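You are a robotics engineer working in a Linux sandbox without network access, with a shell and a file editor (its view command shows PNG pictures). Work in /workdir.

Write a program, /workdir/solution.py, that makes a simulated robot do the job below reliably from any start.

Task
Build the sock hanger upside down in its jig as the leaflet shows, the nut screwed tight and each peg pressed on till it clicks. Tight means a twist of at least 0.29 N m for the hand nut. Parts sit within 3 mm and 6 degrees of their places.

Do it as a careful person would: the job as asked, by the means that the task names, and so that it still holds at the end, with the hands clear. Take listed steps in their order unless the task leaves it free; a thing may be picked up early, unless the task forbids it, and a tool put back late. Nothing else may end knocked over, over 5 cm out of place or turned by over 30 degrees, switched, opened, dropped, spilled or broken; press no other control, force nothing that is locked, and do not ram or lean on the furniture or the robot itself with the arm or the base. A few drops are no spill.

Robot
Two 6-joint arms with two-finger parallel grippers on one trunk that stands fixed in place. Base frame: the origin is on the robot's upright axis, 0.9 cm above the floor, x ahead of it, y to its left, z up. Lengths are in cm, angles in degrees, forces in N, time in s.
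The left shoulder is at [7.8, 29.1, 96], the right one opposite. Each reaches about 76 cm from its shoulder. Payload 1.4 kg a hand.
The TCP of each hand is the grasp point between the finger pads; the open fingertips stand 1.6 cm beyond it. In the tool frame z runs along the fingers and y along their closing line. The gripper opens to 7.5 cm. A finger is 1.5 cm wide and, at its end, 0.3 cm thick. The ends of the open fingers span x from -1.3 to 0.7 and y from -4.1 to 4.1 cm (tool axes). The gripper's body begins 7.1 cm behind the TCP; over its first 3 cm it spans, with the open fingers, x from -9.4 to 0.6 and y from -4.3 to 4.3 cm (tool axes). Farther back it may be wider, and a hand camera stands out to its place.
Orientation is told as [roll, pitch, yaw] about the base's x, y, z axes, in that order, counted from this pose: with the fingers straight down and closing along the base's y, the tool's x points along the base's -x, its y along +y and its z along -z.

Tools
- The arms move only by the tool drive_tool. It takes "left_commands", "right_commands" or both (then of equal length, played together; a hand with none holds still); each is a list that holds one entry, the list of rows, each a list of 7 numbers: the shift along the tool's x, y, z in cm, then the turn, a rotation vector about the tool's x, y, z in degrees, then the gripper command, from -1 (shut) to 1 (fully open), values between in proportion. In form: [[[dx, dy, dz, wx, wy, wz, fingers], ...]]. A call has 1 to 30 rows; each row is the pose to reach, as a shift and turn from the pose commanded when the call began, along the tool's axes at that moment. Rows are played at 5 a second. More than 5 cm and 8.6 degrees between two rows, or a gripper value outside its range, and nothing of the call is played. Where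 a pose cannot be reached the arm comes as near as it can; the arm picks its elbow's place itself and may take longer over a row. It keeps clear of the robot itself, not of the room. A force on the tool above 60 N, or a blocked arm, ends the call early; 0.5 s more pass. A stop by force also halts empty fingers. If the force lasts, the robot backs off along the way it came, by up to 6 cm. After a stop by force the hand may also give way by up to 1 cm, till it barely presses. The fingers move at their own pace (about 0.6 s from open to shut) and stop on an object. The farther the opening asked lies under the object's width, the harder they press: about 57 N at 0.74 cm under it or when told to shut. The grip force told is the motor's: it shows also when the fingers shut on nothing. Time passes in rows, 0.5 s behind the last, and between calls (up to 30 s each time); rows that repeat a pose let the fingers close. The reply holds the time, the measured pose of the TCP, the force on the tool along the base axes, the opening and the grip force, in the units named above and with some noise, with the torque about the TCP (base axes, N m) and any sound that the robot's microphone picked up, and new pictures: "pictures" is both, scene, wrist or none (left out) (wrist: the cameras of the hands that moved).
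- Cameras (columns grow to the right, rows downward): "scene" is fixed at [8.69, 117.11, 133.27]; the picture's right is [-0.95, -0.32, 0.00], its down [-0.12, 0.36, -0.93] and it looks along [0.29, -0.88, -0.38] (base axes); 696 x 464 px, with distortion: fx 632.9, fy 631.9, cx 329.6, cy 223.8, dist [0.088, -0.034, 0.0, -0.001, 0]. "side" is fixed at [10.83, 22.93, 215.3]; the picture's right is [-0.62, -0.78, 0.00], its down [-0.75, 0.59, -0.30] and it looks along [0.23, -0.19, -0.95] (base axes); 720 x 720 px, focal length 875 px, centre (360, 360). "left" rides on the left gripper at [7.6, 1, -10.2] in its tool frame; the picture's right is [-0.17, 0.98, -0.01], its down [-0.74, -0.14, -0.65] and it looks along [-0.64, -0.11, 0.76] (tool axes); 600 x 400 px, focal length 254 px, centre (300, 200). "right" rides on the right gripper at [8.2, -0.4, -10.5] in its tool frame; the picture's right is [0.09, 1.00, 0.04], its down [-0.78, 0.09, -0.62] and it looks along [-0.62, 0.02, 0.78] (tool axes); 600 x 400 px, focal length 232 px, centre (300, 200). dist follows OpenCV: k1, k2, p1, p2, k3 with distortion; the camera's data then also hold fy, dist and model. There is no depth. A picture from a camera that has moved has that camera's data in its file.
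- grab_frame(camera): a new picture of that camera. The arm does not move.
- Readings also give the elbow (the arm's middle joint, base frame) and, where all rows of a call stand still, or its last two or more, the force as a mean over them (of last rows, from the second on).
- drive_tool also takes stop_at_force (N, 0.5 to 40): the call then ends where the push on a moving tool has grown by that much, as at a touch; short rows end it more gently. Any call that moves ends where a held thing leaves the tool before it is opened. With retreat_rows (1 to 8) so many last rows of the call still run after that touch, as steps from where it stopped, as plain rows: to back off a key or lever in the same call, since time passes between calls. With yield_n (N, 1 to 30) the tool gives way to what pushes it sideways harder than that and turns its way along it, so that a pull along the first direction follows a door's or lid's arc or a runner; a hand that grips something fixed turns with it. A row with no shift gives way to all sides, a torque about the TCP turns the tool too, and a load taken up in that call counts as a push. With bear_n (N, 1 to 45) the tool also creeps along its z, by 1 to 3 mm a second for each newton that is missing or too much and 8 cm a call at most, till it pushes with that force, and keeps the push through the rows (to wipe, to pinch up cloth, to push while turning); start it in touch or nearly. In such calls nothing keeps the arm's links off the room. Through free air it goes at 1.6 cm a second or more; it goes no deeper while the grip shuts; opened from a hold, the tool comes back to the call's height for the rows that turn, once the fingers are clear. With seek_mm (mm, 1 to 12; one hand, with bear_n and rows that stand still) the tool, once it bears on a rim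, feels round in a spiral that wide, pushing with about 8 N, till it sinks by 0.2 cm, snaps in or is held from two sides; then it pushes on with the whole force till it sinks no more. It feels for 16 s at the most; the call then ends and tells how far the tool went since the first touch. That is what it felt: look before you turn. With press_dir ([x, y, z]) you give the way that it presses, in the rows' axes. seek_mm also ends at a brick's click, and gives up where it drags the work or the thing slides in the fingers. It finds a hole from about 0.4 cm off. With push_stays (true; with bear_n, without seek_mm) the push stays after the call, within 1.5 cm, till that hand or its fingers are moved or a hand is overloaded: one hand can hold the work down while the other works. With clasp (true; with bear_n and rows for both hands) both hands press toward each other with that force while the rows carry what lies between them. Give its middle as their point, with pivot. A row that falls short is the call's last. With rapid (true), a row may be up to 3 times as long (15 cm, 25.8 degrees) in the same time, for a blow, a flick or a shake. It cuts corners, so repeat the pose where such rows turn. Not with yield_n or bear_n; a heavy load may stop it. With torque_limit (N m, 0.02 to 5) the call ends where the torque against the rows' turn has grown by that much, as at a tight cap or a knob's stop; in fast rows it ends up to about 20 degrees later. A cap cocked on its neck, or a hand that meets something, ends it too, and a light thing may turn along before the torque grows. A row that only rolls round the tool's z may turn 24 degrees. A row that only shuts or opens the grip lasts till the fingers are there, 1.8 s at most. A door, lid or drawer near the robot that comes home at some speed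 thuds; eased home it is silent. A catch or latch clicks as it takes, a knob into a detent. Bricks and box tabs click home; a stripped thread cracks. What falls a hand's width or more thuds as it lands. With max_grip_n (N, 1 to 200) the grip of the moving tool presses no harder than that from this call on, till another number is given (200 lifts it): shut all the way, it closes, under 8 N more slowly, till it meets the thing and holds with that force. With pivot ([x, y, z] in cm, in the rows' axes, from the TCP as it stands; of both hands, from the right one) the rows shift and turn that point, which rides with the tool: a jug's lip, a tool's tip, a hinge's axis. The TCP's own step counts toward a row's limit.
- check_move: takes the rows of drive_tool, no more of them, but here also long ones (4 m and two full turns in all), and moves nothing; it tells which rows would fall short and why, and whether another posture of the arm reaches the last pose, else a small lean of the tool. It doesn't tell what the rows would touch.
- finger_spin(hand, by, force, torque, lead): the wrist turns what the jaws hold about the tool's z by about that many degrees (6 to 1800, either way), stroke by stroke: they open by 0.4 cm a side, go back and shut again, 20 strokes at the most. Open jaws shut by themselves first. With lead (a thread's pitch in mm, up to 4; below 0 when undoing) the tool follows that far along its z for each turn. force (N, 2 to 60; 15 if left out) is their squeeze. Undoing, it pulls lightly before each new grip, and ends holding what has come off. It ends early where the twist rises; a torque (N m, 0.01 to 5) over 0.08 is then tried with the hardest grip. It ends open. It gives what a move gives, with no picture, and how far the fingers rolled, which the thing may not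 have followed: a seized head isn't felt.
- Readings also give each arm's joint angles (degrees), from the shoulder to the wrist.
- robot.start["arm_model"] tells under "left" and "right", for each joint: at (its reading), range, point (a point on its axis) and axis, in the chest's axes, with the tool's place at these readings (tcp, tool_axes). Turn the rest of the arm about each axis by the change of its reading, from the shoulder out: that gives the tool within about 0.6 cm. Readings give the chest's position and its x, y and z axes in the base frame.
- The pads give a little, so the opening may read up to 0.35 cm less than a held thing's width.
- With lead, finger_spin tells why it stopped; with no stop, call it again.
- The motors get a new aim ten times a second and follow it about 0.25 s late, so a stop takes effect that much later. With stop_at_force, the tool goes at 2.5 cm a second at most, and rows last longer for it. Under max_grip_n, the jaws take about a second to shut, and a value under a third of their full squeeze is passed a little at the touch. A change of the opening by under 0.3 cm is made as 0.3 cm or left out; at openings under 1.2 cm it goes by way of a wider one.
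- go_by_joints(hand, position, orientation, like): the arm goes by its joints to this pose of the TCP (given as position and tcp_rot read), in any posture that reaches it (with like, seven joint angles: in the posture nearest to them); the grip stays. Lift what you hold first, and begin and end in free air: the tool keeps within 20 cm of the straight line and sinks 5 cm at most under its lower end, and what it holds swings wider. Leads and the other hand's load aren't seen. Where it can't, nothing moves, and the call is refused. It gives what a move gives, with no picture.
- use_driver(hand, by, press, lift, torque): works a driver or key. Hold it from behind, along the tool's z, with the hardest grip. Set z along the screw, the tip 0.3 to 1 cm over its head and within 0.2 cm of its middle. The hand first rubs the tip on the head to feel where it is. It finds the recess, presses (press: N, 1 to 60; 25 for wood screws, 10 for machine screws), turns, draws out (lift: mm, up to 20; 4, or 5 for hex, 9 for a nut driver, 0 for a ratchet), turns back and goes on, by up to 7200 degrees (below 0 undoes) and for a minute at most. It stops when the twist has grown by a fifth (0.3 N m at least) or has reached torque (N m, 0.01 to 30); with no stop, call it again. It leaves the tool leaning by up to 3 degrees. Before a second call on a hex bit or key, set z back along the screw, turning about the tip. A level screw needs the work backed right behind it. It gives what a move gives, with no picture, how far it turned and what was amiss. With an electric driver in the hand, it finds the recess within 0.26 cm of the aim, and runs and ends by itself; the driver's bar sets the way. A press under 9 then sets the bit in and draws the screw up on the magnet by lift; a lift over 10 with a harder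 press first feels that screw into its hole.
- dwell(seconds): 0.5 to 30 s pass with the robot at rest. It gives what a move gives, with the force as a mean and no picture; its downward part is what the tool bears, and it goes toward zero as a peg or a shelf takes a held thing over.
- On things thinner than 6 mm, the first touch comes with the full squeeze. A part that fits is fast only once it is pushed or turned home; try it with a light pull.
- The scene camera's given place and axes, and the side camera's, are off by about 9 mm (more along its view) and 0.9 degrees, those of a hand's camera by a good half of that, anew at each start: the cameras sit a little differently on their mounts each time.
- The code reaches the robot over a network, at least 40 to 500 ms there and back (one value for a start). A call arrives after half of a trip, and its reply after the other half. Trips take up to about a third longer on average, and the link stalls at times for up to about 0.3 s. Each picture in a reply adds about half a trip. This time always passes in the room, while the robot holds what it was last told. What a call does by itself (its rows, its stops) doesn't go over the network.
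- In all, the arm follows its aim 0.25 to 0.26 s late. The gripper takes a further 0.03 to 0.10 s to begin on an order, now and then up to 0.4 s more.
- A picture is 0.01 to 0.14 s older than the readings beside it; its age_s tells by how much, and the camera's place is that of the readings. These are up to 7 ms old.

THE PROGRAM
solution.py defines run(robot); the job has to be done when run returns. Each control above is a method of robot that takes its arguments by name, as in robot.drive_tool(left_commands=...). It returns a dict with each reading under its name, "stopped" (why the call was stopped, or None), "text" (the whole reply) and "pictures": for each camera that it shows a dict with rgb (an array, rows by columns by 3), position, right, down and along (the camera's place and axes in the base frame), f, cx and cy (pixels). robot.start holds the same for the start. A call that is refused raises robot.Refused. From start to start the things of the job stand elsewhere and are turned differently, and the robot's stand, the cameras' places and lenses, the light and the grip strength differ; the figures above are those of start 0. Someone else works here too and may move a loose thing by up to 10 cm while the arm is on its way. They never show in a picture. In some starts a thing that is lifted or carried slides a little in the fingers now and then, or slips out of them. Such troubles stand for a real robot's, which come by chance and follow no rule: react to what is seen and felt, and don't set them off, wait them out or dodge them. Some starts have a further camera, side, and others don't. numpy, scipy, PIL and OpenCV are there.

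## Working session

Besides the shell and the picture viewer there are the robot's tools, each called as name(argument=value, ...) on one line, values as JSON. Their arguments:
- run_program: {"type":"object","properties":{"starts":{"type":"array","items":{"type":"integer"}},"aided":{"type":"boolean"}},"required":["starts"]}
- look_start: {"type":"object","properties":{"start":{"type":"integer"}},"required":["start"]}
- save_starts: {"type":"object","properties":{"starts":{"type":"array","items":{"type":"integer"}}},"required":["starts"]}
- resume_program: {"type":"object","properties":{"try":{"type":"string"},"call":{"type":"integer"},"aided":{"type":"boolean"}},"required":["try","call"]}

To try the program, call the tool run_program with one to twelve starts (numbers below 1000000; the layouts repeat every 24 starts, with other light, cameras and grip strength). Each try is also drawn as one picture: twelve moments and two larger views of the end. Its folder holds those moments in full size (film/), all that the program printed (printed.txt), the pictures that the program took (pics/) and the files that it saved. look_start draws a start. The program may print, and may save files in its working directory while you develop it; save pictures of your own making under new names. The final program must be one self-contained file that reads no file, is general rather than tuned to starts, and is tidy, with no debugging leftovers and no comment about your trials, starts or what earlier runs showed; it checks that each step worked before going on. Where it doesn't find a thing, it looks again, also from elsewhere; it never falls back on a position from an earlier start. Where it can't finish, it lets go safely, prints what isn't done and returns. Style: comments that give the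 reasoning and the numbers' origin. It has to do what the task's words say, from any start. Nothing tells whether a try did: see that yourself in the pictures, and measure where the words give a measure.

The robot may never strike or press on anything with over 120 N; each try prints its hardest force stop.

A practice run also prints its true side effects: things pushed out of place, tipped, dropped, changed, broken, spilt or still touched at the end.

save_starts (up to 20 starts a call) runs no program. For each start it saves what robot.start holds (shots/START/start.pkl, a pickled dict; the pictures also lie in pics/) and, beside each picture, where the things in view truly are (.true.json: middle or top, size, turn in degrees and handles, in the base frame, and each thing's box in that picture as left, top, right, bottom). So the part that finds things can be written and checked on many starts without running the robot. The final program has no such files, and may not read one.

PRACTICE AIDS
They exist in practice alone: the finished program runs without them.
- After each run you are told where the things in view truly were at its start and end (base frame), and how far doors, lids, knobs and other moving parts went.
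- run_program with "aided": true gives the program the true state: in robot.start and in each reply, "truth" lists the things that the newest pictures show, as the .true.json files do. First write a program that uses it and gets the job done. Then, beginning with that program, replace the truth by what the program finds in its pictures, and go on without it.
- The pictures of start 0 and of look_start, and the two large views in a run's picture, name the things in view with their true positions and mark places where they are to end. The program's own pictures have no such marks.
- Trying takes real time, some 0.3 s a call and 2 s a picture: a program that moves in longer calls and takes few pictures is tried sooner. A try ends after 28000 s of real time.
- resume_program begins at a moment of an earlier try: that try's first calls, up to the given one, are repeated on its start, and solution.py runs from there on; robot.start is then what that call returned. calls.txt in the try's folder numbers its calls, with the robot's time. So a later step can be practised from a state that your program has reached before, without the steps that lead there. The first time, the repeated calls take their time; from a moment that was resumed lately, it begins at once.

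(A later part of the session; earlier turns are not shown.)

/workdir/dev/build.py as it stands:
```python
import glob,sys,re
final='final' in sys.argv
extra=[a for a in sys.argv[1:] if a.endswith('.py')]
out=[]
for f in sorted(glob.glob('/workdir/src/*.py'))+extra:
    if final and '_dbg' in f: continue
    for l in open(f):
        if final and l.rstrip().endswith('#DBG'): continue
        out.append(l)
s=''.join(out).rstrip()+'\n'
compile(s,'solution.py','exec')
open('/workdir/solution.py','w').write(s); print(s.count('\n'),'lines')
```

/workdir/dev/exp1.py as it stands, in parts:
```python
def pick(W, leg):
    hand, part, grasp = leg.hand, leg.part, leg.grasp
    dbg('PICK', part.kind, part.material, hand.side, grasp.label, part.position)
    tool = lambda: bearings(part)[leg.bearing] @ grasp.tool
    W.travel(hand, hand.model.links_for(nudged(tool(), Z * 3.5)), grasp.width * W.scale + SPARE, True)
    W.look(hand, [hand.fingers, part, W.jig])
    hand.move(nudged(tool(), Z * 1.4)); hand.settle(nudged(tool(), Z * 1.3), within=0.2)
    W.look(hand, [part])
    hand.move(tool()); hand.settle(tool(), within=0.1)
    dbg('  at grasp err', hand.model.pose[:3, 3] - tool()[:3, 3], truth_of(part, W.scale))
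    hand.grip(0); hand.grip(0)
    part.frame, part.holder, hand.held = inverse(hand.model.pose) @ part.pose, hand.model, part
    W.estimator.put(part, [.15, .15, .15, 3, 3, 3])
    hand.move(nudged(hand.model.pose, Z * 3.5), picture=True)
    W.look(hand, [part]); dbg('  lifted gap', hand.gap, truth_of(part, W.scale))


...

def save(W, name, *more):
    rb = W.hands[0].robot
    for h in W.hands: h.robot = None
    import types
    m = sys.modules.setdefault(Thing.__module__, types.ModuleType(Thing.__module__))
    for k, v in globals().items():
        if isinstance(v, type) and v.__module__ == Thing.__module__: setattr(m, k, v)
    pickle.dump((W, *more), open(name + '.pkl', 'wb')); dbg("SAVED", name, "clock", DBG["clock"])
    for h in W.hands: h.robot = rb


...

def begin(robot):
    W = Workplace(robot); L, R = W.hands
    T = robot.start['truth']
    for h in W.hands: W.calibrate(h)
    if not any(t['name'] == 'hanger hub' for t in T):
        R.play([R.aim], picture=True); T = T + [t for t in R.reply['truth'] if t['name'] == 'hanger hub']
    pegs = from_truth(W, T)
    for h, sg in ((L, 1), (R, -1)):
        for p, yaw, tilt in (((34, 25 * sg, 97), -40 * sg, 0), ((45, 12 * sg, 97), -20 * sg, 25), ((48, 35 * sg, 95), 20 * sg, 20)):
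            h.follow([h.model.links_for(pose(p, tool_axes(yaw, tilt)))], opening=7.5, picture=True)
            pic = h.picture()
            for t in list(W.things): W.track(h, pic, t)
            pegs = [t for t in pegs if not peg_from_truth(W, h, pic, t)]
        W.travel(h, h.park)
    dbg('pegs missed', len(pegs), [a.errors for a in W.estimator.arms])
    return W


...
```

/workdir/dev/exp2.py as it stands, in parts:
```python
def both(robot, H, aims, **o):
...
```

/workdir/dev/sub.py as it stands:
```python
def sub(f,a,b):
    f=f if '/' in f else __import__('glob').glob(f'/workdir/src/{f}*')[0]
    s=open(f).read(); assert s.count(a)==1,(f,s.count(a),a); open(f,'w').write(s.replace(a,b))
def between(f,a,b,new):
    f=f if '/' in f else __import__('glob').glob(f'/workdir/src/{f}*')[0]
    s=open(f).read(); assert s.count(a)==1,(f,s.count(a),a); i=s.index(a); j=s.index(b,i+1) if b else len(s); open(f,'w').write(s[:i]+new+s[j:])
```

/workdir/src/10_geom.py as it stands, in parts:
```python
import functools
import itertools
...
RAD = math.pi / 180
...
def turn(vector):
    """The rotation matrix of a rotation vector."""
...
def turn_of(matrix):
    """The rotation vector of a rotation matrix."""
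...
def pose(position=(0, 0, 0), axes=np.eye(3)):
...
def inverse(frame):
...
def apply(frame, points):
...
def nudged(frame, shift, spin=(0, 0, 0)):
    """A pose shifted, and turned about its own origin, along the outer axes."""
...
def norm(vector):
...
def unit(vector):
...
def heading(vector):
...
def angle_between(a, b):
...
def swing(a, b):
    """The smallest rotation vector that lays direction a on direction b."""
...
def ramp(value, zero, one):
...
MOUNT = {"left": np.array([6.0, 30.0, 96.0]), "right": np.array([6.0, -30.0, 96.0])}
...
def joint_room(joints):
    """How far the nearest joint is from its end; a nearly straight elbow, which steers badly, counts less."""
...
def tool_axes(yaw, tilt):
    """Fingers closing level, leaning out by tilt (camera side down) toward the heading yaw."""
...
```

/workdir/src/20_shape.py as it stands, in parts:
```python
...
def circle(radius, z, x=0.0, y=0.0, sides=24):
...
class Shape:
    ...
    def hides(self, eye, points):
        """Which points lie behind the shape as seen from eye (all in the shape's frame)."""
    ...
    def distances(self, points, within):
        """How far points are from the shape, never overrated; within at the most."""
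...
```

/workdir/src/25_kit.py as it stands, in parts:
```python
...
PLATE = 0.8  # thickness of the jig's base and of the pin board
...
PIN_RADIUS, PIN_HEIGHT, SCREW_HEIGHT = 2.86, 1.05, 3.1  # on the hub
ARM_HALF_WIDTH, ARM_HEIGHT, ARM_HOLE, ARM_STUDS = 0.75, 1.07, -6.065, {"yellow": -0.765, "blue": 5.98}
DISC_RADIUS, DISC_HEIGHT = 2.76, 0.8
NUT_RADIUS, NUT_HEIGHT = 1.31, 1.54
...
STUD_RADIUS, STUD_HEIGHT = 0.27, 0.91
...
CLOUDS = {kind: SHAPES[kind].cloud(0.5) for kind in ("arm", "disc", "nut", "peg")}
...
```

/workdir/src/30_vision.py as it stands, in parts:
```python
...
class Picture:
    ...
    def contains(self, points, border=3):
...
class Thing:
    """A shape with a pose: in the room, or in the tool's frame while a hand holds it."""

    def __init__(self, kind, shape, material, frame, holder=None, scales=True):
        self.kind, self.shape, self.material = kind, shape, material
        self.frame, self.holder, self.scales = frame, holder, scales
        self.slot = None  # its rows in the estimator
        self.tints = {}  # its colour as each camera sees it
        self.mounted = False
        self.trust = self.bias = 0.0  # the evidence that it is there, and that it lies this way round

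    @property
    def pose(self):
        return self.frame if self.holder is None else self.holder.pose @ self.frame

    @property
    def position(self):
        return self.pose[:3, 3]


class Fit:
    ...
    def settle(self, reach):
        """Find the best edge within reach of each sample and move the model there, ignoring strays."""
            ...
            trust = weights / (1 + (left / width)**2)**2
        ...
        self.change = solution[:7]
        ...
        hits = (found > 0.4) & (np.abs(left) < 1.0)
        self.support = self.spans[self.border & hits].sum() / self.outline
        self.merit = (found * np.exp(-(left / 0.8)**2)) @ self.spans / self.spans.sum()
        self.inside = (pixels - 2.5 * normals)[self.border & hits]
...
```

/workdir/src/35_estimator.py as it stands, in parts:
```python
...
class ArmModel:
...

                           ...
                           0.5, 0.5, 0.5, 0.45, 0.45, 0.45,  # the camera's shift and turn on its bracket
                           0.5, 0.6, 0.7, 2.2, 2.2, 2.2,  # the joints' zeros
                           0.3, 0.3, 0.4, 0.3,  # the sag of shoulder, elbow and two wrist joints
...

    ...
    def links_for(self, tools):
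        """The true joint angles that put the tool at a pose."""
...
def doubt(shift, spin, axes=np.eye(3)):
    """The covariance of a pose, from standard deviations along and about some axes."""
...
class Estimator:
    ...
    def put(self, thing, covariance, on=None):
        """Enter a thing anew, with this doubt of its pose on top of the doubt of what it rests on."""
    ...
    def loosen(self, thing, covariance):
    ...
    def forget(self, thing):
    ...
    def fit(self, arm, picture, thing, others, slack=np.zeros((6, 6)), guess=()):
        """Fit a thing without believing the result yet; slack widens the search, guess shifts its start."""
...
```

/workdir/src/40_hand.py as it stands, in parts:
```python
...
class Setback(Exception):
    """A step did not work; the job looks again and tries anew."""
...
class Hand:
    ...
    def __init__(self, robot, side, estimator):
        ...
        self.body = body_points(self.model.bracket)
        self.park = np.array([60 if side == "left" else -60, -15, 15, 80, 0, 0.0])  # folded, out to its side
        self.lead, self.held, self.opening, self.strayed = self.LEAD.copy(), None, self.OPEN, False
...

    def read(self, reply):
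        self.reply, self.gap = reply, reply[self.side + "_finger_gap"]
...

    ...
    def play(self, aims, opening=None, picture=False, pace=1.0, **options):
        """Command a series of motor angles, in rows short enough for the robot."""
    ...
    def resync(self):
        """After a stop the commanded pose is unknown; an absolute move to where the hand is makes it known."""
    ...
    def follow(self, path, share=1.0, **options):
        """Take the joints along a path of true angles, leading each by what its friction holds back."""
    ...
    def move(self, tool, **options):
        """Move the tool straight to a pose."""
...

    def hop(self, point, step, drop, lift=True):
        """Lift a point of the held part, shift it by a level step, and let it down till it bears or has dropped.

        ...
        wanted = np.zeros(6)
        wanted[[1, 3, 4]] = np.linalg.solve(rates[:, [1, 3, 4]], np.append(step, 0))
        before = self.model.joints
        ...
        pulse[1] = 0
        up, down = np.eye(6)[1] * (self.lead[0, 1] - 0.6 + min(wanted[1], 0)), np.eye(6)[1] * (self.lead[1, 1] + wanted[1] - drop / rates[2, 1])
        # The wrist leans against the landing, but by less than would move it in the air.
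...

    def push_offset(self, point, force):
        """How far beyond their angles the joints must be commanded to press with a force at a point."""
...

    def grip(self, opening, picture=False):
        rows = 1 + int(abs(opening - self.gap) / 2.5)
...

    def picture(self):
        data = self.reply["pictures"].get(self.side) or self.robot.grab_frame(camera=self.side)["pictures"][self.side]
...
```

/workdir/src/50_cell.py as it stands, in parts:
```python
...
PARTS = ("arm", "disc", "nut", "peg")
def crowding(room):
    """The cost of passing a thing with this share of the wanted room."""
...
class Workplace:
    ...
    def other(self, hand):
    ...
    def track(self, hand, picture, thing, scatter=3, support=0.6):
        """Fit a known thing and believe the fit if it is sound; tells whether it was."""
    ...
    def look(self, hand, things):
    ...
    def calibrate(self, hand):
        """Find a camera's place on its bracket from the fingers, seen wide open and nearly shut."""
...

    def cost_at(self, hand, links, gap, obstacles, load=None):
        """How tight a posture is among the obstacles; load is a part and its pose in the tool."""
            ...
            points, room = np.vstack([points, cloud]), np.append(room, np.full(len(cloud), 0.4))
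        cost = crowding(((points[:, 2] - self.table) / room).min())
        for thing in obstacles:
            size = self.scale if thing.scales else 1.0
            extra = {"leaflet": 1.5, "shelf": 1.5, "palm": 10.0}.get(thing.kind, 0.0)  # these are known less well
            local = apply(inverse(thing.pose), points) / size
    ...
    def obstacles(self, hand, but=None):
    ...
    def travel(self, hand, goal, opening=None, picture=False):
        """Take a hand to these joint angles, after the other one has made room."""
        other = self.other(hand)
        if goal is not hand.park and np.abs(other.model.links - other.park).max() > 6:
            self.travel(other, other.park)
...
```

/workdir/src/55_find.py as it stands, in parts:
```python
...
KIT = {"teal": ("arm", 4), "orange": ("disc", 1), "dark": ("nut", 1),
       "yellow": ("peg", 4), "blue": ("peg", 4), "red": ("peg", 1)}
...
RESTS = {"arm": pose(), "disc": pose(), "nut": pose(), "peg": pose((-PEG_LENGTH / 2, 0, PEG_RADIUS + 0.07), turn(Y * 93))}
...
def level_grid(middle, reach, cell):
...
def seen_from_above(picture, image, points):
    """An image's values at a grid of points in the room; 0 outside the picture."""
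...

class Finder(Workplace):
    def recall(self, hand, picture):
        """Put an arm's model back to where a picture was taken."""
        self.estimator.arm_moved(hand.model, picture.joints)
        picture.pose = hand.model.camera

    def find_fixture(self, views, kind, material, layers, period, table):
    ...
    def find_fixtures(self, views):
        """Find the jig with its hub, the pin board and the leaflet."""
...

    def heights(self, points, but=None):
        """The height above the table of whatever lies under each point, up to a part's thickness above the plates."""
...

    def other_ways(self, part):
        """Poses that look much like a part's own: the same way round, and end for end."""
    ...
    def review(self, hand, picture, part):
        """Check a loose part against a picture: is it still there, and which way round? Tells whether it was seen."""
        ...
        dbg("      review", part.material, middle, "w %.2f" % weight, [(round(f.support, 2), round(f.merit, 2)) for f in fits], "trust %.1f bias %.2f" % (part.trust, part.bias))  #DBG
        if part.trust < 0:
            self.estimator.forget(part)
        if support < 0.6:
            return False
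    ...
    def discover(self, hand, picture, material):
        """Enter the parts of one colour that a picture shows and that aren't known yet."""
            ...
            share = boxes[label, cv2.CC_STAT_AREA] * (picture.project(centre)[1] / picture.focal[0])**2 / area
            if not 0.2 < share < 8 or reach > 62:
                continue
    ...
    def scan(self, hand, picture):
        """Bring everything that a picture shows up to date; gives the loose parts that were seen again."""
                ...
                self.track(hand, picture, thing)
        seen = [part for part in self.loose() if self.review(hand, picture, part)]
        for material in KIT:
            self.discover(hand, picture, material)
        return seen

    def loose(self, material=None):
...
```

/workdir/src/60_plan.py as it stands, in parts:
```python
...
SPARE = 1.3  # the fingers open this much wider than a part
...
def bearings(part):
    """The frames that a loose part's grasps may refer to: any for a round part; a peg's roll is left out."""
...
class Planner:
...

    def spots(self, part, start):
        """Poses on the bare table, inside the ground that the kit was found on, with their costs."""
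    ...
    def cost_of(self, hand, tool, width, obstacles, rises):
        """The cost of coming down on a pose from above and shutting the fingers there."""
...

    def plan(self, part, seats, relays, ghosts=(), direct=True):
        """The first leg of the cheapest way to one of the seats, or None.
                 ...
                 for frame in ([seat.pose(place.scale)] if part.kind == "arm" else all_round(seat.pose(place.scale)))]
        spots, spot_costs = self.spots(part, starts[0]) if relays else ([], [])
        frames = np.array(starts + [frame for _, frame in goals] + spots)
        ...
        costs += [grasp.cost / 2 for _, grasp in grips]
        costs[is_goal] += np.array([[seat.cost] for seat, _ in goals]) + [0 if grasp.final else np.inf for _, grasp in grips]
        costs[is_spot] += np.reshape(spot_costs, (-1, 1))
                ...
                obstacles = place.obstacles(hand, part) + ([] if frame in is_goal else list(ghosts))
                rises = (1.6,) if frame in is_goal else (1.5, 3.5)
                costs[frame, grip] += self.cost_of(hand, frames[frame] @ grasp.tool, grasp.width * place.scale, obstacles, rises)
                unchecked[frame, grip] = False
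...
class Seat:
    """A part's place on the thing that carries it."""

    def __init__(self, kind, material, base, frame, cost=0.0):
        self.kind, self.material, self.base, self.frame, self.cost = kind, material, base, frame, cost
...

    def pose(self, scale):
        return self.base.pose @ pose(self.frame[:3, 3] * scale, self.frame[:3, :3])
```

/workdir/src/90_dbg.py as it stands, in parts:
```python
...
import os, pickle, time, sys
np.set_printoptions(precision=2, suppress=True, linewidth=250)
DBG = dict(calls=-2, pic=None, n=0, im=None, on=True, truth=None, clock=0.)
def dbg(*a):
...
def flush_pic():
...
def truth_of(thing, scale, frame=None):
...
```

```bash
cd /workdir && python - <<'EOF'
exec(open('/workdir/dev/sub.py').read())
sub('35','0.5, 0.6, 0.7, 2.2, 2.2, 2.2,','0.7, 0.7, 0.7, 2.8, 2.8, 2.8,')
sub('30','''        self.support = self.spans[self.border & hits].sum() / self.outline
''','''        # A long part fits along its sides anywhere, so the direction with the least outline has its own say.
        spans = self.spans * self.border
        weakest = spans * (normals @ np.linalg.eigh(normals.T @ (normals * spans[:, None]))[1][:, 0])**2
        self.support = min(spans @ hits / self.outline, (weakest @ hits + 1) / (weakest.sum() + 2) + 0.35)
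''')
between('55','    def heights','    def other_ways','''    def heights(self, points, kinds=("jig", "board"), but=None):
        """The height above the table of what lies under each point, up to a part's thickness above the plates."""
        levels = np.arange(0.1, 2.6, 0.2) * self.scale
        probes = (points[:, None] * (1, 1, 0) + np.outer(self.table + levels, Z)).reshape(-1, 3)
        filled = np.zeros(len(probes), bool)
        for thing in self.things:
            if thing is not but and thing.holder is None and thing.kind in kinds:
                filled |= thing.shape.distances(apply(inverse(thing.pose), probes) / self.scale, 0.1) < 0
        return (filled.reshape(len(points), -1) * (levels + 0.1 * self.scale)).max(1)

    def resting(self, kind, position, yaw, but=None):
        """The pose of a part that lies there with its middle lowest, and its doubt, which is larger near a step."""
        frame = pose((*position[:2], self.table), turn(Z * yaw))
        rest = pose(RESTS[kind][:3, 3] * self.scale, RESTS[kind][:3, :3])
        cloud = apply(rest, CLOUDS[kind] * self.scale)
        even = np.ptp(self.heights(apply(frame, cloud * (1.05, 1.2, 1)), ("jig", "board", *PARTS), but)) < 0.1
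        lift, tilt = (0.03, 0.5) if even else (0.2, 3 if kind == "arm" else 7)
        spin = (12, max(tilt, 2), 7) if kind == "peg" else (tilt, tilt, 5)
        along = np.linspace(cloud[:, 0].min(), cloud[:, 0].max(), 21)
        under = np.minimum(self.heights(apply(frame, np.outer(along, X))), PLATE * self.scale)
        slopes = np.linspace(-0.3, 0.3, 31)
        middles = (under - np.outer(slopes, along)).max(1)
        propped = pose(Z * middles.min(), turn(-Y * math.atan(slopes[middles.argmin()]) / RAD))
        return frame @ propped @ rest, doubt((0.35, 0.35, lift), spin, frame[:3, :3])

''')
sub('55','if not 0.2 < share < 8 or reach > 62:','if not 0.2 < share < 8 or reach > 55:')
sub('55','''        seen = [part for part in self.loose() if self.review(hand, picture, part)]
        for material in KIT:
            self.discover(hand, picture, material)
''','''        seen = [part for part in self.loose() if self.review(hand, picture, part)]
        for material, (_, count) in KIT.items():
            if sum(t.material == material and (t.mounted or t in seen or t.holder is not None) for t in self.things) < count:
                self.discover(hand, picture, material)
''')
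s=open('src/55_find.py').read().rstrip()+'''

    def in_sight(self, eye, points):
        """Which points no fixture and no mounted part hides from an eye."""
        free = np.ones(len(points), bool)
        for thing in self.things + [self.shelf]:
            if thing.mounted or thing.kind not in PARTS:
                into, size = inverse(thing.pose), self.scale if thing.scales else 1.0
                free &= ~thing.shape.hides(apply(into, eye) / size, apply(into, points) / size)
        return free

    def inspect(self, target):
        """Take a close picture of a place, from another side than the last times; gives the hand and the picture."""
        options = []
        around = target + circle(2.2, 0.3, sides=8)
        for hand, swivel, tilt, reach in itertools.product(self.hands, (0, -35, 35, -75, 75), (-12, 0, 15, 30), (20, 25, 32)):
            axes = tool_axes(heading(target - MOUNT[hand.side]) + swivel, tilt)
            # The place is to show a little above the picture's middle, clear of the fingers.
            tool = pose(target - axes @ apply(hand.model.camera_on_tool, turn(X * 18) @ Z * reach), axes)
            links, eye = hand.model.links_for(tool), apply(tool, hand.model.camera_on_tool[:3, 3])
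            if joint_room(links) > 1:
                cost = reach / 8 + abs(swivel) / 80 + abs(tilt) / 40 + 8 * np.mean(~self.in_sight(eye, around))
                cost += sum(3 * ramp(norm(eye - old), 12, 0) for old in self.eyes[-12:]) + 0.4 * hand.parked
                options.append((cost, hand, links, eye))
        for _, hand, links, eye in sorted(options, key=lambda option: option[0]):
            if self.cost_at(hand, links, hand.OPEN, self.obstacles(hand), margin=1.5) < 0.5:
                self.eyes.append(eye)
                self.travel(hand, links, hand.OPEN, picture=True)
                return hand, hand.picture()
        raise Setback("no camera can get near that place")

    def search(self, material, count):
        """Look over the table, beginning where such a part was last seen, till enough of them are known."""
        points = level_grid((45, 0), 80, 4).reshape(-1, 3) + Z * (self.table + 1.5)
        hull = cv2.convexHull(np.float32(self.ground))
        beyond = np.array([-cv2.pointPolygonTest(hull, (float(x), float(y)), True) for x, y, _ in points])
        order = norm(points - self.last_seen.get(material, self.jig.position)) + 3 * np.maximum(beyond, 0)
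        left = (beyond < 18) & (self.heights(points) < 2)
        for _ in range(30):
            if len(self.loose(material)) >= count or not left.any():
                break
            target = points[left][order[left].argmin()]
            left &= norm(points - target) > 5
            with contextlib.suppress(Setback):
                hand, picture = self.inspect(target)
                self.scan(hand, picture)
                eye = picture.pose[:3, 3]
                shown = seen_from_above(picture, ~picture.hidden, points[None])[0] > 0.5
                whole = [self.in_sight(eye, points + shift) for shift in circle(1.5, 0, sides=3)]
                left &= ~(shown & picture.contains(points, 25) & np.all(whole, 0) & (norm(points - eye) < 34))

    def gather(self, material, count):
        """Make sure of this many loose parts of a colour: where they are and which way round they lie."""
        for _ in range(2):
            self.search(material, count)
            for part, _ in itertools.product(self.loose(material), range(2)):
                if part in self.things and (part.trust < 1 or part.bias < {"arm": 0.04, "peg": 0.12}.get(part.kind, 0)):
                    with contextlib.suppress(Setback):
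                        self.scan(*self.inspect(apply(part.pose, part.shape.middle * self.scale)))
            for part in sorted(self.loose(material), key=lambda part: -part.trust)[count:]:
                self.estimator.forget(part)  # more than the kit has

    def survey(self):
        """Calibrate the cameras, sweep them over the table from above the leaflet's height, and find everything."""
        views = []
        for hand in self.hands:
            self.calibrate(hand)
            hand.follow([hand.park], opening=hand.OPEN, picture=True)
            views.append((hand, hand.picture()))
        for hand in self.hands:
            for outward, *others in ((45, 8, -8, 82), (0, 15, -22, 77), (-45, 15, -22, 77), (-55, 0, 3, 84), (-10, 0, 3, 84)):
                hand.follow([np.array([outward * np.sign(hand.park[0]), *others, 0, 0])], picture=True)
                views.append((hand, hand.picture()))
            hand.follow([hand.park])
        try:
            self.find_fixtures(views)
            for view in views:
                self.recall(*view)
                self.scan(*view)
        finally:
            for hand in self.hands:
                hand.read(hand.reply)
        self.mark_ground()
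        for material, (_, count) in KIT.items():
            self.gather(material, count)
        self.mark_ground()

    def mark_ground(self):
        """The table is known to reach as far as things stand on it."""
        corners = [apply(thing.pose, thing.shape.corners[0] * self.scale) for thing in self.things if thing.trust >= 1]
        self.ground = np.vstack([points[points[:, 2] < self.table + 3, :2] for points in corners])


'''
open('src/55_find.py','w').write(s)
sub('55','''class Finder(Workplace):
''','''class Finder(Workplace):
    def __init__(self, robot):
        super().__init__(robot)
        self.ground, self.eyes, self.last_seen = None, [], {}

''')
sub('55','''        if part.trust < 0:
''','''        if part.trust < 0:
            self.last_seen[part.material] = middle
''')
sub('10','import functools','import contextlib\nimport functools')
sub('50','obstacles, load=None):','obstacles, load=None, margin=0.0):')
sub('50','''        cost = crowding(((points[:, 2] - self.table) / room).min())''','''        cost = crowding(((points[:, 2] - self.table - margin) / room).min())''')
sub('50','extra = {"leaflet"','extra = margin + {"leaflet"')
sub('50','and np.abs(other.model.links - other.park).max() > 6:','and not other.parked:')
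sub('40','''    def read(self, reply):''','''    @property
    def parked(self):
        return np.abs(self.model.links - self.park).max() < 8

    def read(self, reply):''')
sub('40','-15, 15, 80, 0, 0.0]','-12, 14, 80, 0, 0.0]')
EOF
cat > src/65_handling.py <<'EOF'


# ---------------------------------------------------------------------------
# Handling: picking a part up, laying it down, and getting it onto its pin
# ---------------------------------------------------------------------------

# How far the pin, screw or stud that a part goes onto stands above the part's seat.
PIN_TOPS = {"arm": PIN_HEIGHT, "disc": SCREW_HEIGHT - ARM_HEIGHT, "nut": SCREW_HEIGHT - ARM_HEIGHT - DISC_HEIGHT,
            "peg": STUD_HEIGHT}


class Handler(Finder):
    def hole(self, part):
        """The mouth of a part's hole, in its own frame."""
        return X * ARM_HOLE * self.scale * (part.kind == "arm")

    def pick(self, leg):
        hand, part, grasp = leg.hand, leg.part, leg.grasp
        dbg("PICK", part.kind, part.material, hand.side, grasp.label, part.position, "cost %.1f" % leg.cost, "seat" if leg.seat else "relay")  #DBG

        def tool(rise):
            return nudged(bearings(part)[leg.bearing] @ grasp.tool, Z * rise)

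        planned = tool(0)
        self.travel(hand, hand.model.links_for(tool(3.5)), grasp.width * self.scale + SPARE, picture=True)
        picture = hand.picture()
        self.track(hand, picture, hand.fingers, 30)
        self.scan(hand, picture)
        moved = inverse(planned) @ tool(0)
        if part not in self.things or norm(moved[:3, 3]) > 1.2 or norm(turn_of(moved[:3, :3])) > 15:
            raise Setback(f"the {part.kind} is not where it was")
        for _ in range(2):
            hand.move(tool(1.5), picture=True)
            self.estimator.loosen(part, doubt((0.1, 0.1, 0.02), 1))
            self.look(hand, [part])
            if norm((hand.model.pose - tool(0))[:2, 3]) < 0.3:
                break
        hand.move(tool(0))
        hand.settle(tool(0), within=0.12)
        dbg("  at grasp err", hand.model.pose[:3, 3] - tool(0)[:3, 3], truth_of(part, self.scale))  #DBG
        hand.grip(0)
        self.take(hand, part)
        hand.move(nudged(hand.model.pose, Z * 3.5), picture=True)
        self.check_hold(hand)
        dbg("  lifted gap", hand.gap, truth_of(part, self.scale))  #DBG

    def take(self, hand, part):
        """From now on the part rides with the hand, centred between its fingers."""
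        frame = inverse(hand.model.pose) @ part.pose
        axis = frame[:3, 0 if part.kind == "arm" and hand.gap > 1 else 2]
        pinch = apply(inverse(frame), Z * 0.8)
        frame = nudged(frame @ pose(pinch), 0, swing(axis, axis * (1, 0, 1))) @ pose(-pinch)
        frame[1, 3] -= apply(frame, X * ARM_STUDS["yellow"] * self.scale * (part.kind == "arm"))[1]
        part.frame, part.holder, part.mounted, hand.held = frame, hand.model, False, part
        self.estimator.put(part, doubt((0.15, 0.07, 0.15), (2, 4, 2)))

    def check_hold(self, hand):
        """Find the held part in the fingers anew: it may have slid, or slipped out."""
        part, picture = hand.held, hand.picture()
        if hand.gap < 0.3:
            raise Setback(f"the {part.kind} is not in the fingers")
        if part.kind == "peg":  # the pads have rolled it till its sides or its jaws' backs lie flat on them
            along = part.frame[:3, 2]
            side = unit(np.cross(Y, along))
            frames = [pose(part.frame[:3, 3], np.array([x, np.cross(along, x), along]).T) for x in (side, np.cross(along, side))]
            merits = []
            for part.frame in frames:
                merits.append(self.fit(hand, picture, part).merit)
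            part.frame = frames[np.argmax(merits)]
        for slide in (0.05, 0.3, 0.8):
            self.estimator.loosen(part, doubt((slide, 0.02, slide), (0.5, 2 + 10 * slide, 0.5)))
            if self.track(hand, picture, part):
                return
        raise Setback(f"the {part.kind} sits oddly in the fingers")

    def let_go(self, hand):
        """Take the push off, open the fingers and rise clear; the part stays where it is thought to be."""
        part = hand.held
        hand.relax()
        part.frame, part.holder, hand.held = part.pose, None, None
        self.estimator.put(part, doubt(0.2, 3))
        hand.grip(hand.gap + SPARE)
        hand.move(nudged(hand.model.pose, Z * 3.5), picture=True)

    def lay_down(self, hand, tool):
        """Put the held part down with the tool at this pose, after a look that the spot is still free."""
        part = hand.held
        self.travel(hand, hand.model.links_for(nudged(tool, Z * 3.5)), picture=True)
        self.scan(hand, hand.picture())
        cloud = apply(tool @ part.frame, CLOUDS[part.kind] * self.scale)
        if self.heights(cloud, PARTS).any():
            raise Setback("something lies on the spot")
        tool = nudged(tool, Z * (self.table - cloud[:, 2].min()))
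        hand.move(tool)
        hand.settle(tool, within=0.15, tries=1)
        self.let_go(hand)
        middle = apply(part.pose, part.shape.middle * self.scale)
        part.frame, slack = self.resting(part.kind, middle, heading(part.pose[:3, 2 if part.kind == "peg" else 0]), part)
        self.estimator.put(part, slack, self.jig)
        part.trust = 0.5
        self.scan(hand, hand.picture())
        dbg("  laid", part in self.things, truth_of(part, self.scale))  #DBG

    def over_seat(self, leg, rise):
        """The tool's pose that holds the part upright, this high over its seat."""
        goal = leg.seat.pose(self.scale)
        if leg.part.kind != "arm":  # a round part goes on at the heading that was planned for the tool
            axes = (leg.end @ leg.part.frame)[:3, :3]
            goal = pose(goal[:3, 3], turn(swing(axes[:, 2], goal[:3, 2])) @ axes)
        return nudged(goal, Z * rise) @ inverse(leg.part.frame)

    def miss(self, part, seat):
        return apply(part.pose, self.hole(part)) - apply(seat.pose(self.scale), self.hole(part))

    def sight(self, leg):
        """How far the held part's hole is from its seat, by one picture of both."""
        hand, part, base = leg.hand, leg.part, leg.seat.base
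        self.estimator.loosen(part, doubt((0.03, 0.02, 0.03), (0.3, 0.7, 0.3)))
        self.estimator.loosen(base, doubt((0.02, 0.02, 0.01), (0.05, 0.05, 0.3)))
        picture = hand.picture()
        if not self.track(hand, picture, part, 1):
            self.check_hold(hand)
        for thing in self.things:
            if thing.mounted:
                self.track(hand, picture, thing, 1 if thing is base else 5)
        return self.miss(part, leg.seat)

    def thread(self, leg):
        """Get the held part's hole over its pin, which leaves less than a millimetre of room.

        The part is set down on the pin's top in small hops. Resting there, its height is known, so one picture
        tells the miss in both level directions. Each landing that fails rules out a spot, so the aim moves on.
        """
        hand, part = leg.hand, leg.part
        top = PIN_TOPS[part.kind] * self.scale
        self.travel(hand, hand.model.links_for(self.over_seat(leg, top + 2.2)), picture=True)
        self.check_hold(hand)
        self.look(hand, [self.jig])
        miss = self.sight(leg)
        spots = level_grid((0, 0), 0.45, 0.025).reshape(-1, 3)[:, :2]
        untried, aim = np.ones(len(spots)), np.zeros(2)
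        for _ in range(5):
            for _ in range(3):
                hand.move(self.over_seat(leg, top + 0.6), picture=True)
                miss = self.sight(leg)
                dbg("  hover", miss, truth_of(part, self.scale))  #DBG
                if norm(miss[:2]) < 0.35 and top < miss[2] < top + 1:
                    break
            air, level = max(miss[2] - top, 0), top
            for count in range(6):
                point = apply(part.pose, self.hole(part))
                hand.hop(point, aim - miss[:2], air, count > 0)
                miss, air = self.sight(leg), 0
                dbg("  hop", miss, "moved", apply(part.pose, self.hole(part)) - point, truth_of(part, self.scale))  #DBG
                if miss[2] < level - 0.1 and norm(miss[:2]) < 0.5:  # it has dipped: see whether it goes on
                    hand.move(nudged(hand.model.pose, -Z * min(0.7, miss[2] + 0.2)), picture=True)
                    miss = self.sight(leg)
                    dbg("  sink", miss, truth_of(part, self.scale))  #DBG
                    if miss[2] < top - (0.2 if part.kind in ("nut", "peg") else 0.4) and norm(miss[:2]) < 0.5:
                        return
                if norm(miss[:2]) > 0.7 or miss[2] < top - 0.4 or angle_between(part.pose[:3, 2], Z) > 3.5:
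                    break
                level = max(level, miss[2])
                ray = unit(point - hand.model.camera[:3, 3])
                spread = 0.2**2 * np.outer(ray, ray) + np.diag([0.05, 0.05, 0.06])**2  # a picture tells little of range
                gain = spread[2] / spread[2, 2]
                miss, spread = miss - gain * (miss[2] - top), (spread - np.outer(gain, spread[2]))[:2, :2]
                untried *= 1 - 0.8 * ramp(norm(spots - miss[:2]), 0.09, 0.04)
                chance = untried * np.exp(-np.sqrt((spots @ np.linalg.inv(spread) * spots).sum(1)))
                aim = spots[ndimage.gaussian_filter(chance.reshape(37, 37), 1.7).argmax()]
                dbg("      miss", miss, "aim", aim)  #DBG
            hand.move(nudged(hand.model.pose, Z * (top + 1 - self.miss(part, leg.seat)[2])))
        raise Setback(f"the {part.kind} did not find its pin")


EOF
cat > src/70_job.py <<'EOF'
# ---------------------------------------------------------------------------
# The job, in the leaflet's order
# ---------------------------------------------------------------------------

class Job(Handler):
    def __init__(self, robot):
        super().__init__(robot)
        self.planner = Planner(self)
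        self.seats = {}

    def seats_for(self, material):
        """The leaflet's places for the parts of a colour, on what has been built so far."""
        if material not in self.seats:
            if material == "teal":
                places = [(self.hub, pose(axes=turn(Z * 90 * k)) @ pose(X * (PIN_RADIUS - ARM_HOLE))) for k in range(4)]
            elif material == "orange":
                places = [(self.hub, pose(Z * ARM_HEIGHT))]
            elif material == "dark":
                places = [(self.seats["orange"][0].part, pose(Z * DISC_HEIGHT))]
            elif material == "red":
                places = [(self.seats["dark"][0].part, pose(Z * NUT_HEIGHT))]
            else:
                places = [(arm.part, pose((ARM_STUDS[material], 0, ARM_HEIGHT))) for arm in self.seats["teal"]]
            self.seats[material] = [Seat(*place) for place in places]
        return self.seats[material]

    def confirm(self, hand, part, seat):
        """After letting go: does the part show on its seat?"""
        part.frame = pose(seat.pose(self.scale)[:3, 3], seat.pose(self.scale)[:3, :3] if part.kind == "arm" else
                          turn(swing(part.pose[:3, 2], Z)) @ part.pose[:3, :3])
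        part.mounted = True
        self.estimator.put(part, doubt((0.05, 0.05, 0.7 if part.kind == "nut" else 0.05), (0.5, 0.5, 5 if part.kind == "peg" else 1)), seat.base)
        seen = self.look(hand, [self.jig, seat.base, part])[-1]
        dbg("  CONFIRM", seen, self.miss(part, seat), truth_of(part, self.scale))  #DBG
        if not seen and not self.track(*self.inspect(apply(part.pose, part.shape.middle)), part):
            self.last_seen[part.material] = part.position
            self.estimator.forget(part)
            raise Setback(f"the {part.kind} did not stay on its seat")
        seat.part = part

    def click(self, leg):
        hand, part = leg.hand, leg.part
        for force in (6, 9, 12, 15, 18, 22, 26, 30):
            hand.play([hand.model.joints + hand.push_offset(part.position, -Z * force)], picture=True)
            dbg("  press", force, self.sight(leg), truth_of(part, self.scale))  #DBG
            if "click" in hand.reply["text"]:
                return

    def mount(self, leg):
        hand, part = leg.hand, leg.part
        self.thread(leg)
        if part.kind == "peg":
            self.click(leg)
        elif part.kind != "nut":
            for _ in range(3):
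                height = self.miss(part, leg.seat)[2]
                if height > 0.3:
                    hand.move(nudged(hand.model.pose, -Z * height))
        else:
            checkpoint(self, "nut", leg)  #DBG
        self.let_go(hand)
        self.confirm(hand, part, leg.seat)

    def recover(self):
        """Lift the hands out of trouble, and lay down what they still hold."""
        for hand in self.hands:
            if not hand.parked:
                hand.resync()
                hand.move(nudged(hand.model.pose, Z * 3), picture=True)
            part = hand.held
            if part and hand.gap < 0.3:
                self.last_seen[part.material], hand.held = part.position, None
                self.estimator.forget(part)
            elif part:
                self.lay_down(hand, self.planner.spot_for(hand))

    def next_leg(self, material):
        seats = [seat for seat in self.seats_for(material) if seat.part is None]
        self.gather(material, len(seats))
        # Far seats first: the hand has to reach over the near ones.
        for seat in sorted(seats, key=lambda seat: -norm(seat.pose(self.scale)[:2, 3])):
            for relays, limit in ((False, 9), (True, math.inf)):
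                legs = [self.planner.plan(part, [seat], relays) for part in self.loose(material)]
                legs = [leg for leg in legs if leg and leg.cost < limit]
                if legs:
                    return min(legs, key=lambda leg: leg.cost)
        raise Setback(f"no way to bring a {material} part to its seat")

    def fill(self, material):
        setbacks = 0
        while any(seat.part is None for seat in self.seats_for(material)):
            try:
                leg = self.next_leg(material)
                self.pick(leg)
                if leg.seat:
                    self.mount(leg)
                    checkpoint(self, material + str(sum(seat.part is not None for seat in self.seats[material])))  #DBG
                else:
                    self.lay_down(leg.hand, leg.end)
            except Setback as setback:
                dbg("SETBACK", setback)  #DBG
                setbacks += 1
                self.recover()
                if setbacks > 3:
                    raise


EOF
python - <<'EOF'
exec(open('/workdir/dev/sub.py').read())
between('60','    def __init__(self, kind, material, base, frame, cost=0.0):','    def pose(self, scale)','''    def __init__(self, base, frame):
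        self.base, self.frame, self.part = base, frame, None

''')
sub('60','np.array([[seat.cost] for seat, _ in goals]) + [0 if','[0 if')
sub('60','def spots(self, part, start):','def spots(self, part):')
sub('60','self.spots(part, starts[0])','self.spots(part)')
sub('60','''    def plan(self, part''','''    def spot_for(self, hand):
        """A pose of the tool that lays the held part on the table, however it sits in the fingers."""
        part = hand.held
        frames, costs = self.spots(part)
        grip = inverse(part.frame)
        if part.kind == "peg":  # any side of it may be up
            grip = pose(axes=turn(-Z * heading(-grip[:3, 2]))) @ grip
        tools = np.reshape(frames, (-1, 4, 4)) @ grip
        room = joint_room(hand.model.links_for(tools))
        order = np.argsort(costs + 6 / np.clip(room, 0.01, 25) + norm(tools[:, :3, 3] - part.position) / 40)[:40]
        totals = [self.cost_of(hand, tools[k], hand.gap, self.place.obstacles(hand), (3.5,)) + rank / 20 for rank, k in enumerate(order)]
        return tools[order[np.argmin(totals)]]

    def plan(self, part''')
sub('60','rises = (1.6,) if frame in is_goal else (1.5, 3.5)\n                ','')
sub('60','grasp.width * place.scale, obstacles, rises)','grasp.width * place.scale, obstacles, (1.5, 3.5))')
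sub('40','def hop(self, point, step, drop, lift=True):','def hop(self, point, step, air, lift):')
sub('40','np.append(step, 0))','np.append(step, -air))')
sub('40','wanted[1] - drop / rates[2, 1]','wanted[1] - 0.7 / rates[2, 1]')
between('40','    def grip(','    def picture(','''    def relax(self):
        """Command the joints to where they are, so that they push no more."""
        self.resync()
        self.play([self.model.joints + self.lead.mean(0)])

    def grip(self, opening, picture=False):
        self.play([self.aim] * 2, opening, picture)

''')
# debug helpers
s=open('dev/exp1.py').read(); i=s.index('def save('); j=s.index('def begin(')
open('src/90_dbg.py','a').write('\n\n'+s[i:j].replace('def save(','def checkpoint(').replace("rb = W.hands[0].robot","rb = W.hands[0].robot\n    if not DBG['on']: return"))
EOF
cat > dev/run1.py <<'EOF'


def run(robot):
    try:
        W = Job(robot); W.survey()
        dbg('SURVEY', W.scale, [(p.material, round(p.trust, 1), round(p.bias, 2)) for p in W.loose()]); checkpoint(W, 'survey')
        for m in ('teal', 'orange', 'dark', 'yellow'): W.fill(m)
    finally:
        flush_pic()
EOF
sed -i 's/^np.set_printoptions(precision=2, suppress=True, linewidth=250)/np.set_printoptions(precision=2, suppress=True, linewidth=250, legacy="1.25")/' src/90_dbg.py
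python dev/t_find.py 24 4 9 37 15 17 | sed 's/array//g'; python dev/build.py dev/run1.py
```

```text
24 scale 0.986/1.000~0.003 err [ 0.62 -0.08 -0.47] [0.16 0.24 0.06] [('j', 20), ('b', 18), ('l', 14)] [(([23., -7., -0.]), ([-0.,  4., -2.]))] MISS swivel peg [60.0, 6.3, 74.8] MISS swivel peg [59.2, 12.0, 74.8]
4 scale 0.974/0.986~0.002 err [ 0.44 -0.64 -0.34] [0.28 0.17 0.08] [('j', 16), ('b', 18), ('l', 10)] [(([22., -7., -0.]), ([-1.,  4.,  2.]))]
9 scale 0.971/0.972~0.002 err [ 0.22 -0.56  0.26] [0.25 0.21 0.05] [('j', 20), ('b', 20), ('l', 13)] [(([26., 10., -0.]), ([-0., -1., 10.]))] MISS swivel peg [65.4, -5.3, 74.2]
37 scale 1.044/1.035~0.003 err [ 0.31 -0.16  0.93] [0.18 0.43 0.12] [('j', 20), ('b', 18), ('l', 11)] [(([24., 13.,  0.]), ([ 1., -4., 27.]))] MISS swivel peg [30.1, 0.0, 75.7] MISS swivel peg [76.3, -21.4, 75.2] MISS swivel peg [65.8, 0.3, 75.2]
15 scale 0.960/0.965~0.003 err [-0.23 -0.57  0.22] [0.22 0.28 0.08] [('j', 16), ('b', 8), ('l', 16)] [(([ 16., -18.,  -0.]), ([ -0.,  -0., -42.]))] MISS hanger arm [71.2, -3.8, 75.2]
17 scale 0.996/1.021~0.002 err [ 0.52 -0.54 -1.03] [0.42 0.58 0.06] [('j', 20), ('b', 14), ('l', 14)] [(([25.,  2.,  0.]), ([-0., -0., -1.]))] FALSE yellow [ 61. -22.  75.] t0.5 MISS swivel peg [61.5, -22.8, 73.9]
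time 3.1 6.0
2010 lines
```

```bash
cd /workdir && wc -l src/* dev/run1.py && cat dev/run1.py dev/build.py dev/sub.py
```

```text
   143 src/10_geom.py
   105 src/20_shape.py
    60 src/25_kit.py
   269 src/30_vision.py
   175 src/35_estimator.py
   190 src/40_hand.py
   131 src/50_cell.py
   351 src/55_find.py
   200 src/60_plan.py
   175 src/65_handling.py
   107 src/70_job.py
    95 src/90_dbg.py
     9 dev/run1.py
  2010 total


def run(robot):
    try:
        W = Job(robot); W.survey()
        dbg('SURVEY', W.scale, [(p.material, round(p.trust, 1), round(p.bias, 2)) for p in W.loose()]); checkpoint(W, 'survey')
        for m in ('teal', 'orange', 'dark', 'yellow'): W.fill(m)
    finally:
        flush_pic()
import glob,sys,re
final='final' in sys.argv
extra=[a for a in sys.argv[1:] if a.endswith('.py')]
out=[]
for f in sorted(glob.glob('/workdir/src/*.py'))+extra:
    if final and '_dbg' in f: continue
    for l in open(f):
        if final and l.rstrip().endswith('#DBG'): continue
        out.append(l)
s=''.join(out).rstrip()+'\n'
compile(s,'solution.py','exec')
open('/workdir/solution.py','w').write(s); print(s.count('\n'),'lines')
def sub(f,a,b):
    f=f if '/' in f else __import__('glob').glob(f'/workdir/src/{f}*')[0]
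    s=open(f).read(); assert s.count(a)==1,(f,s.count(a),a); open(f,'w').write(s.replace(a,b))
def between(f,a,b,new):
    f=f if '/' in f else __import__('glob').glob(f'/workdir/src/{f}*')[0]
    s=open(f).read(); assert s.count(a)==1,(f,s.count(a),a); i=s.index(a); j=s.index(b,i+1) if b else len(s); open(f,'w').write(s[:i]+new+s[j:])
```

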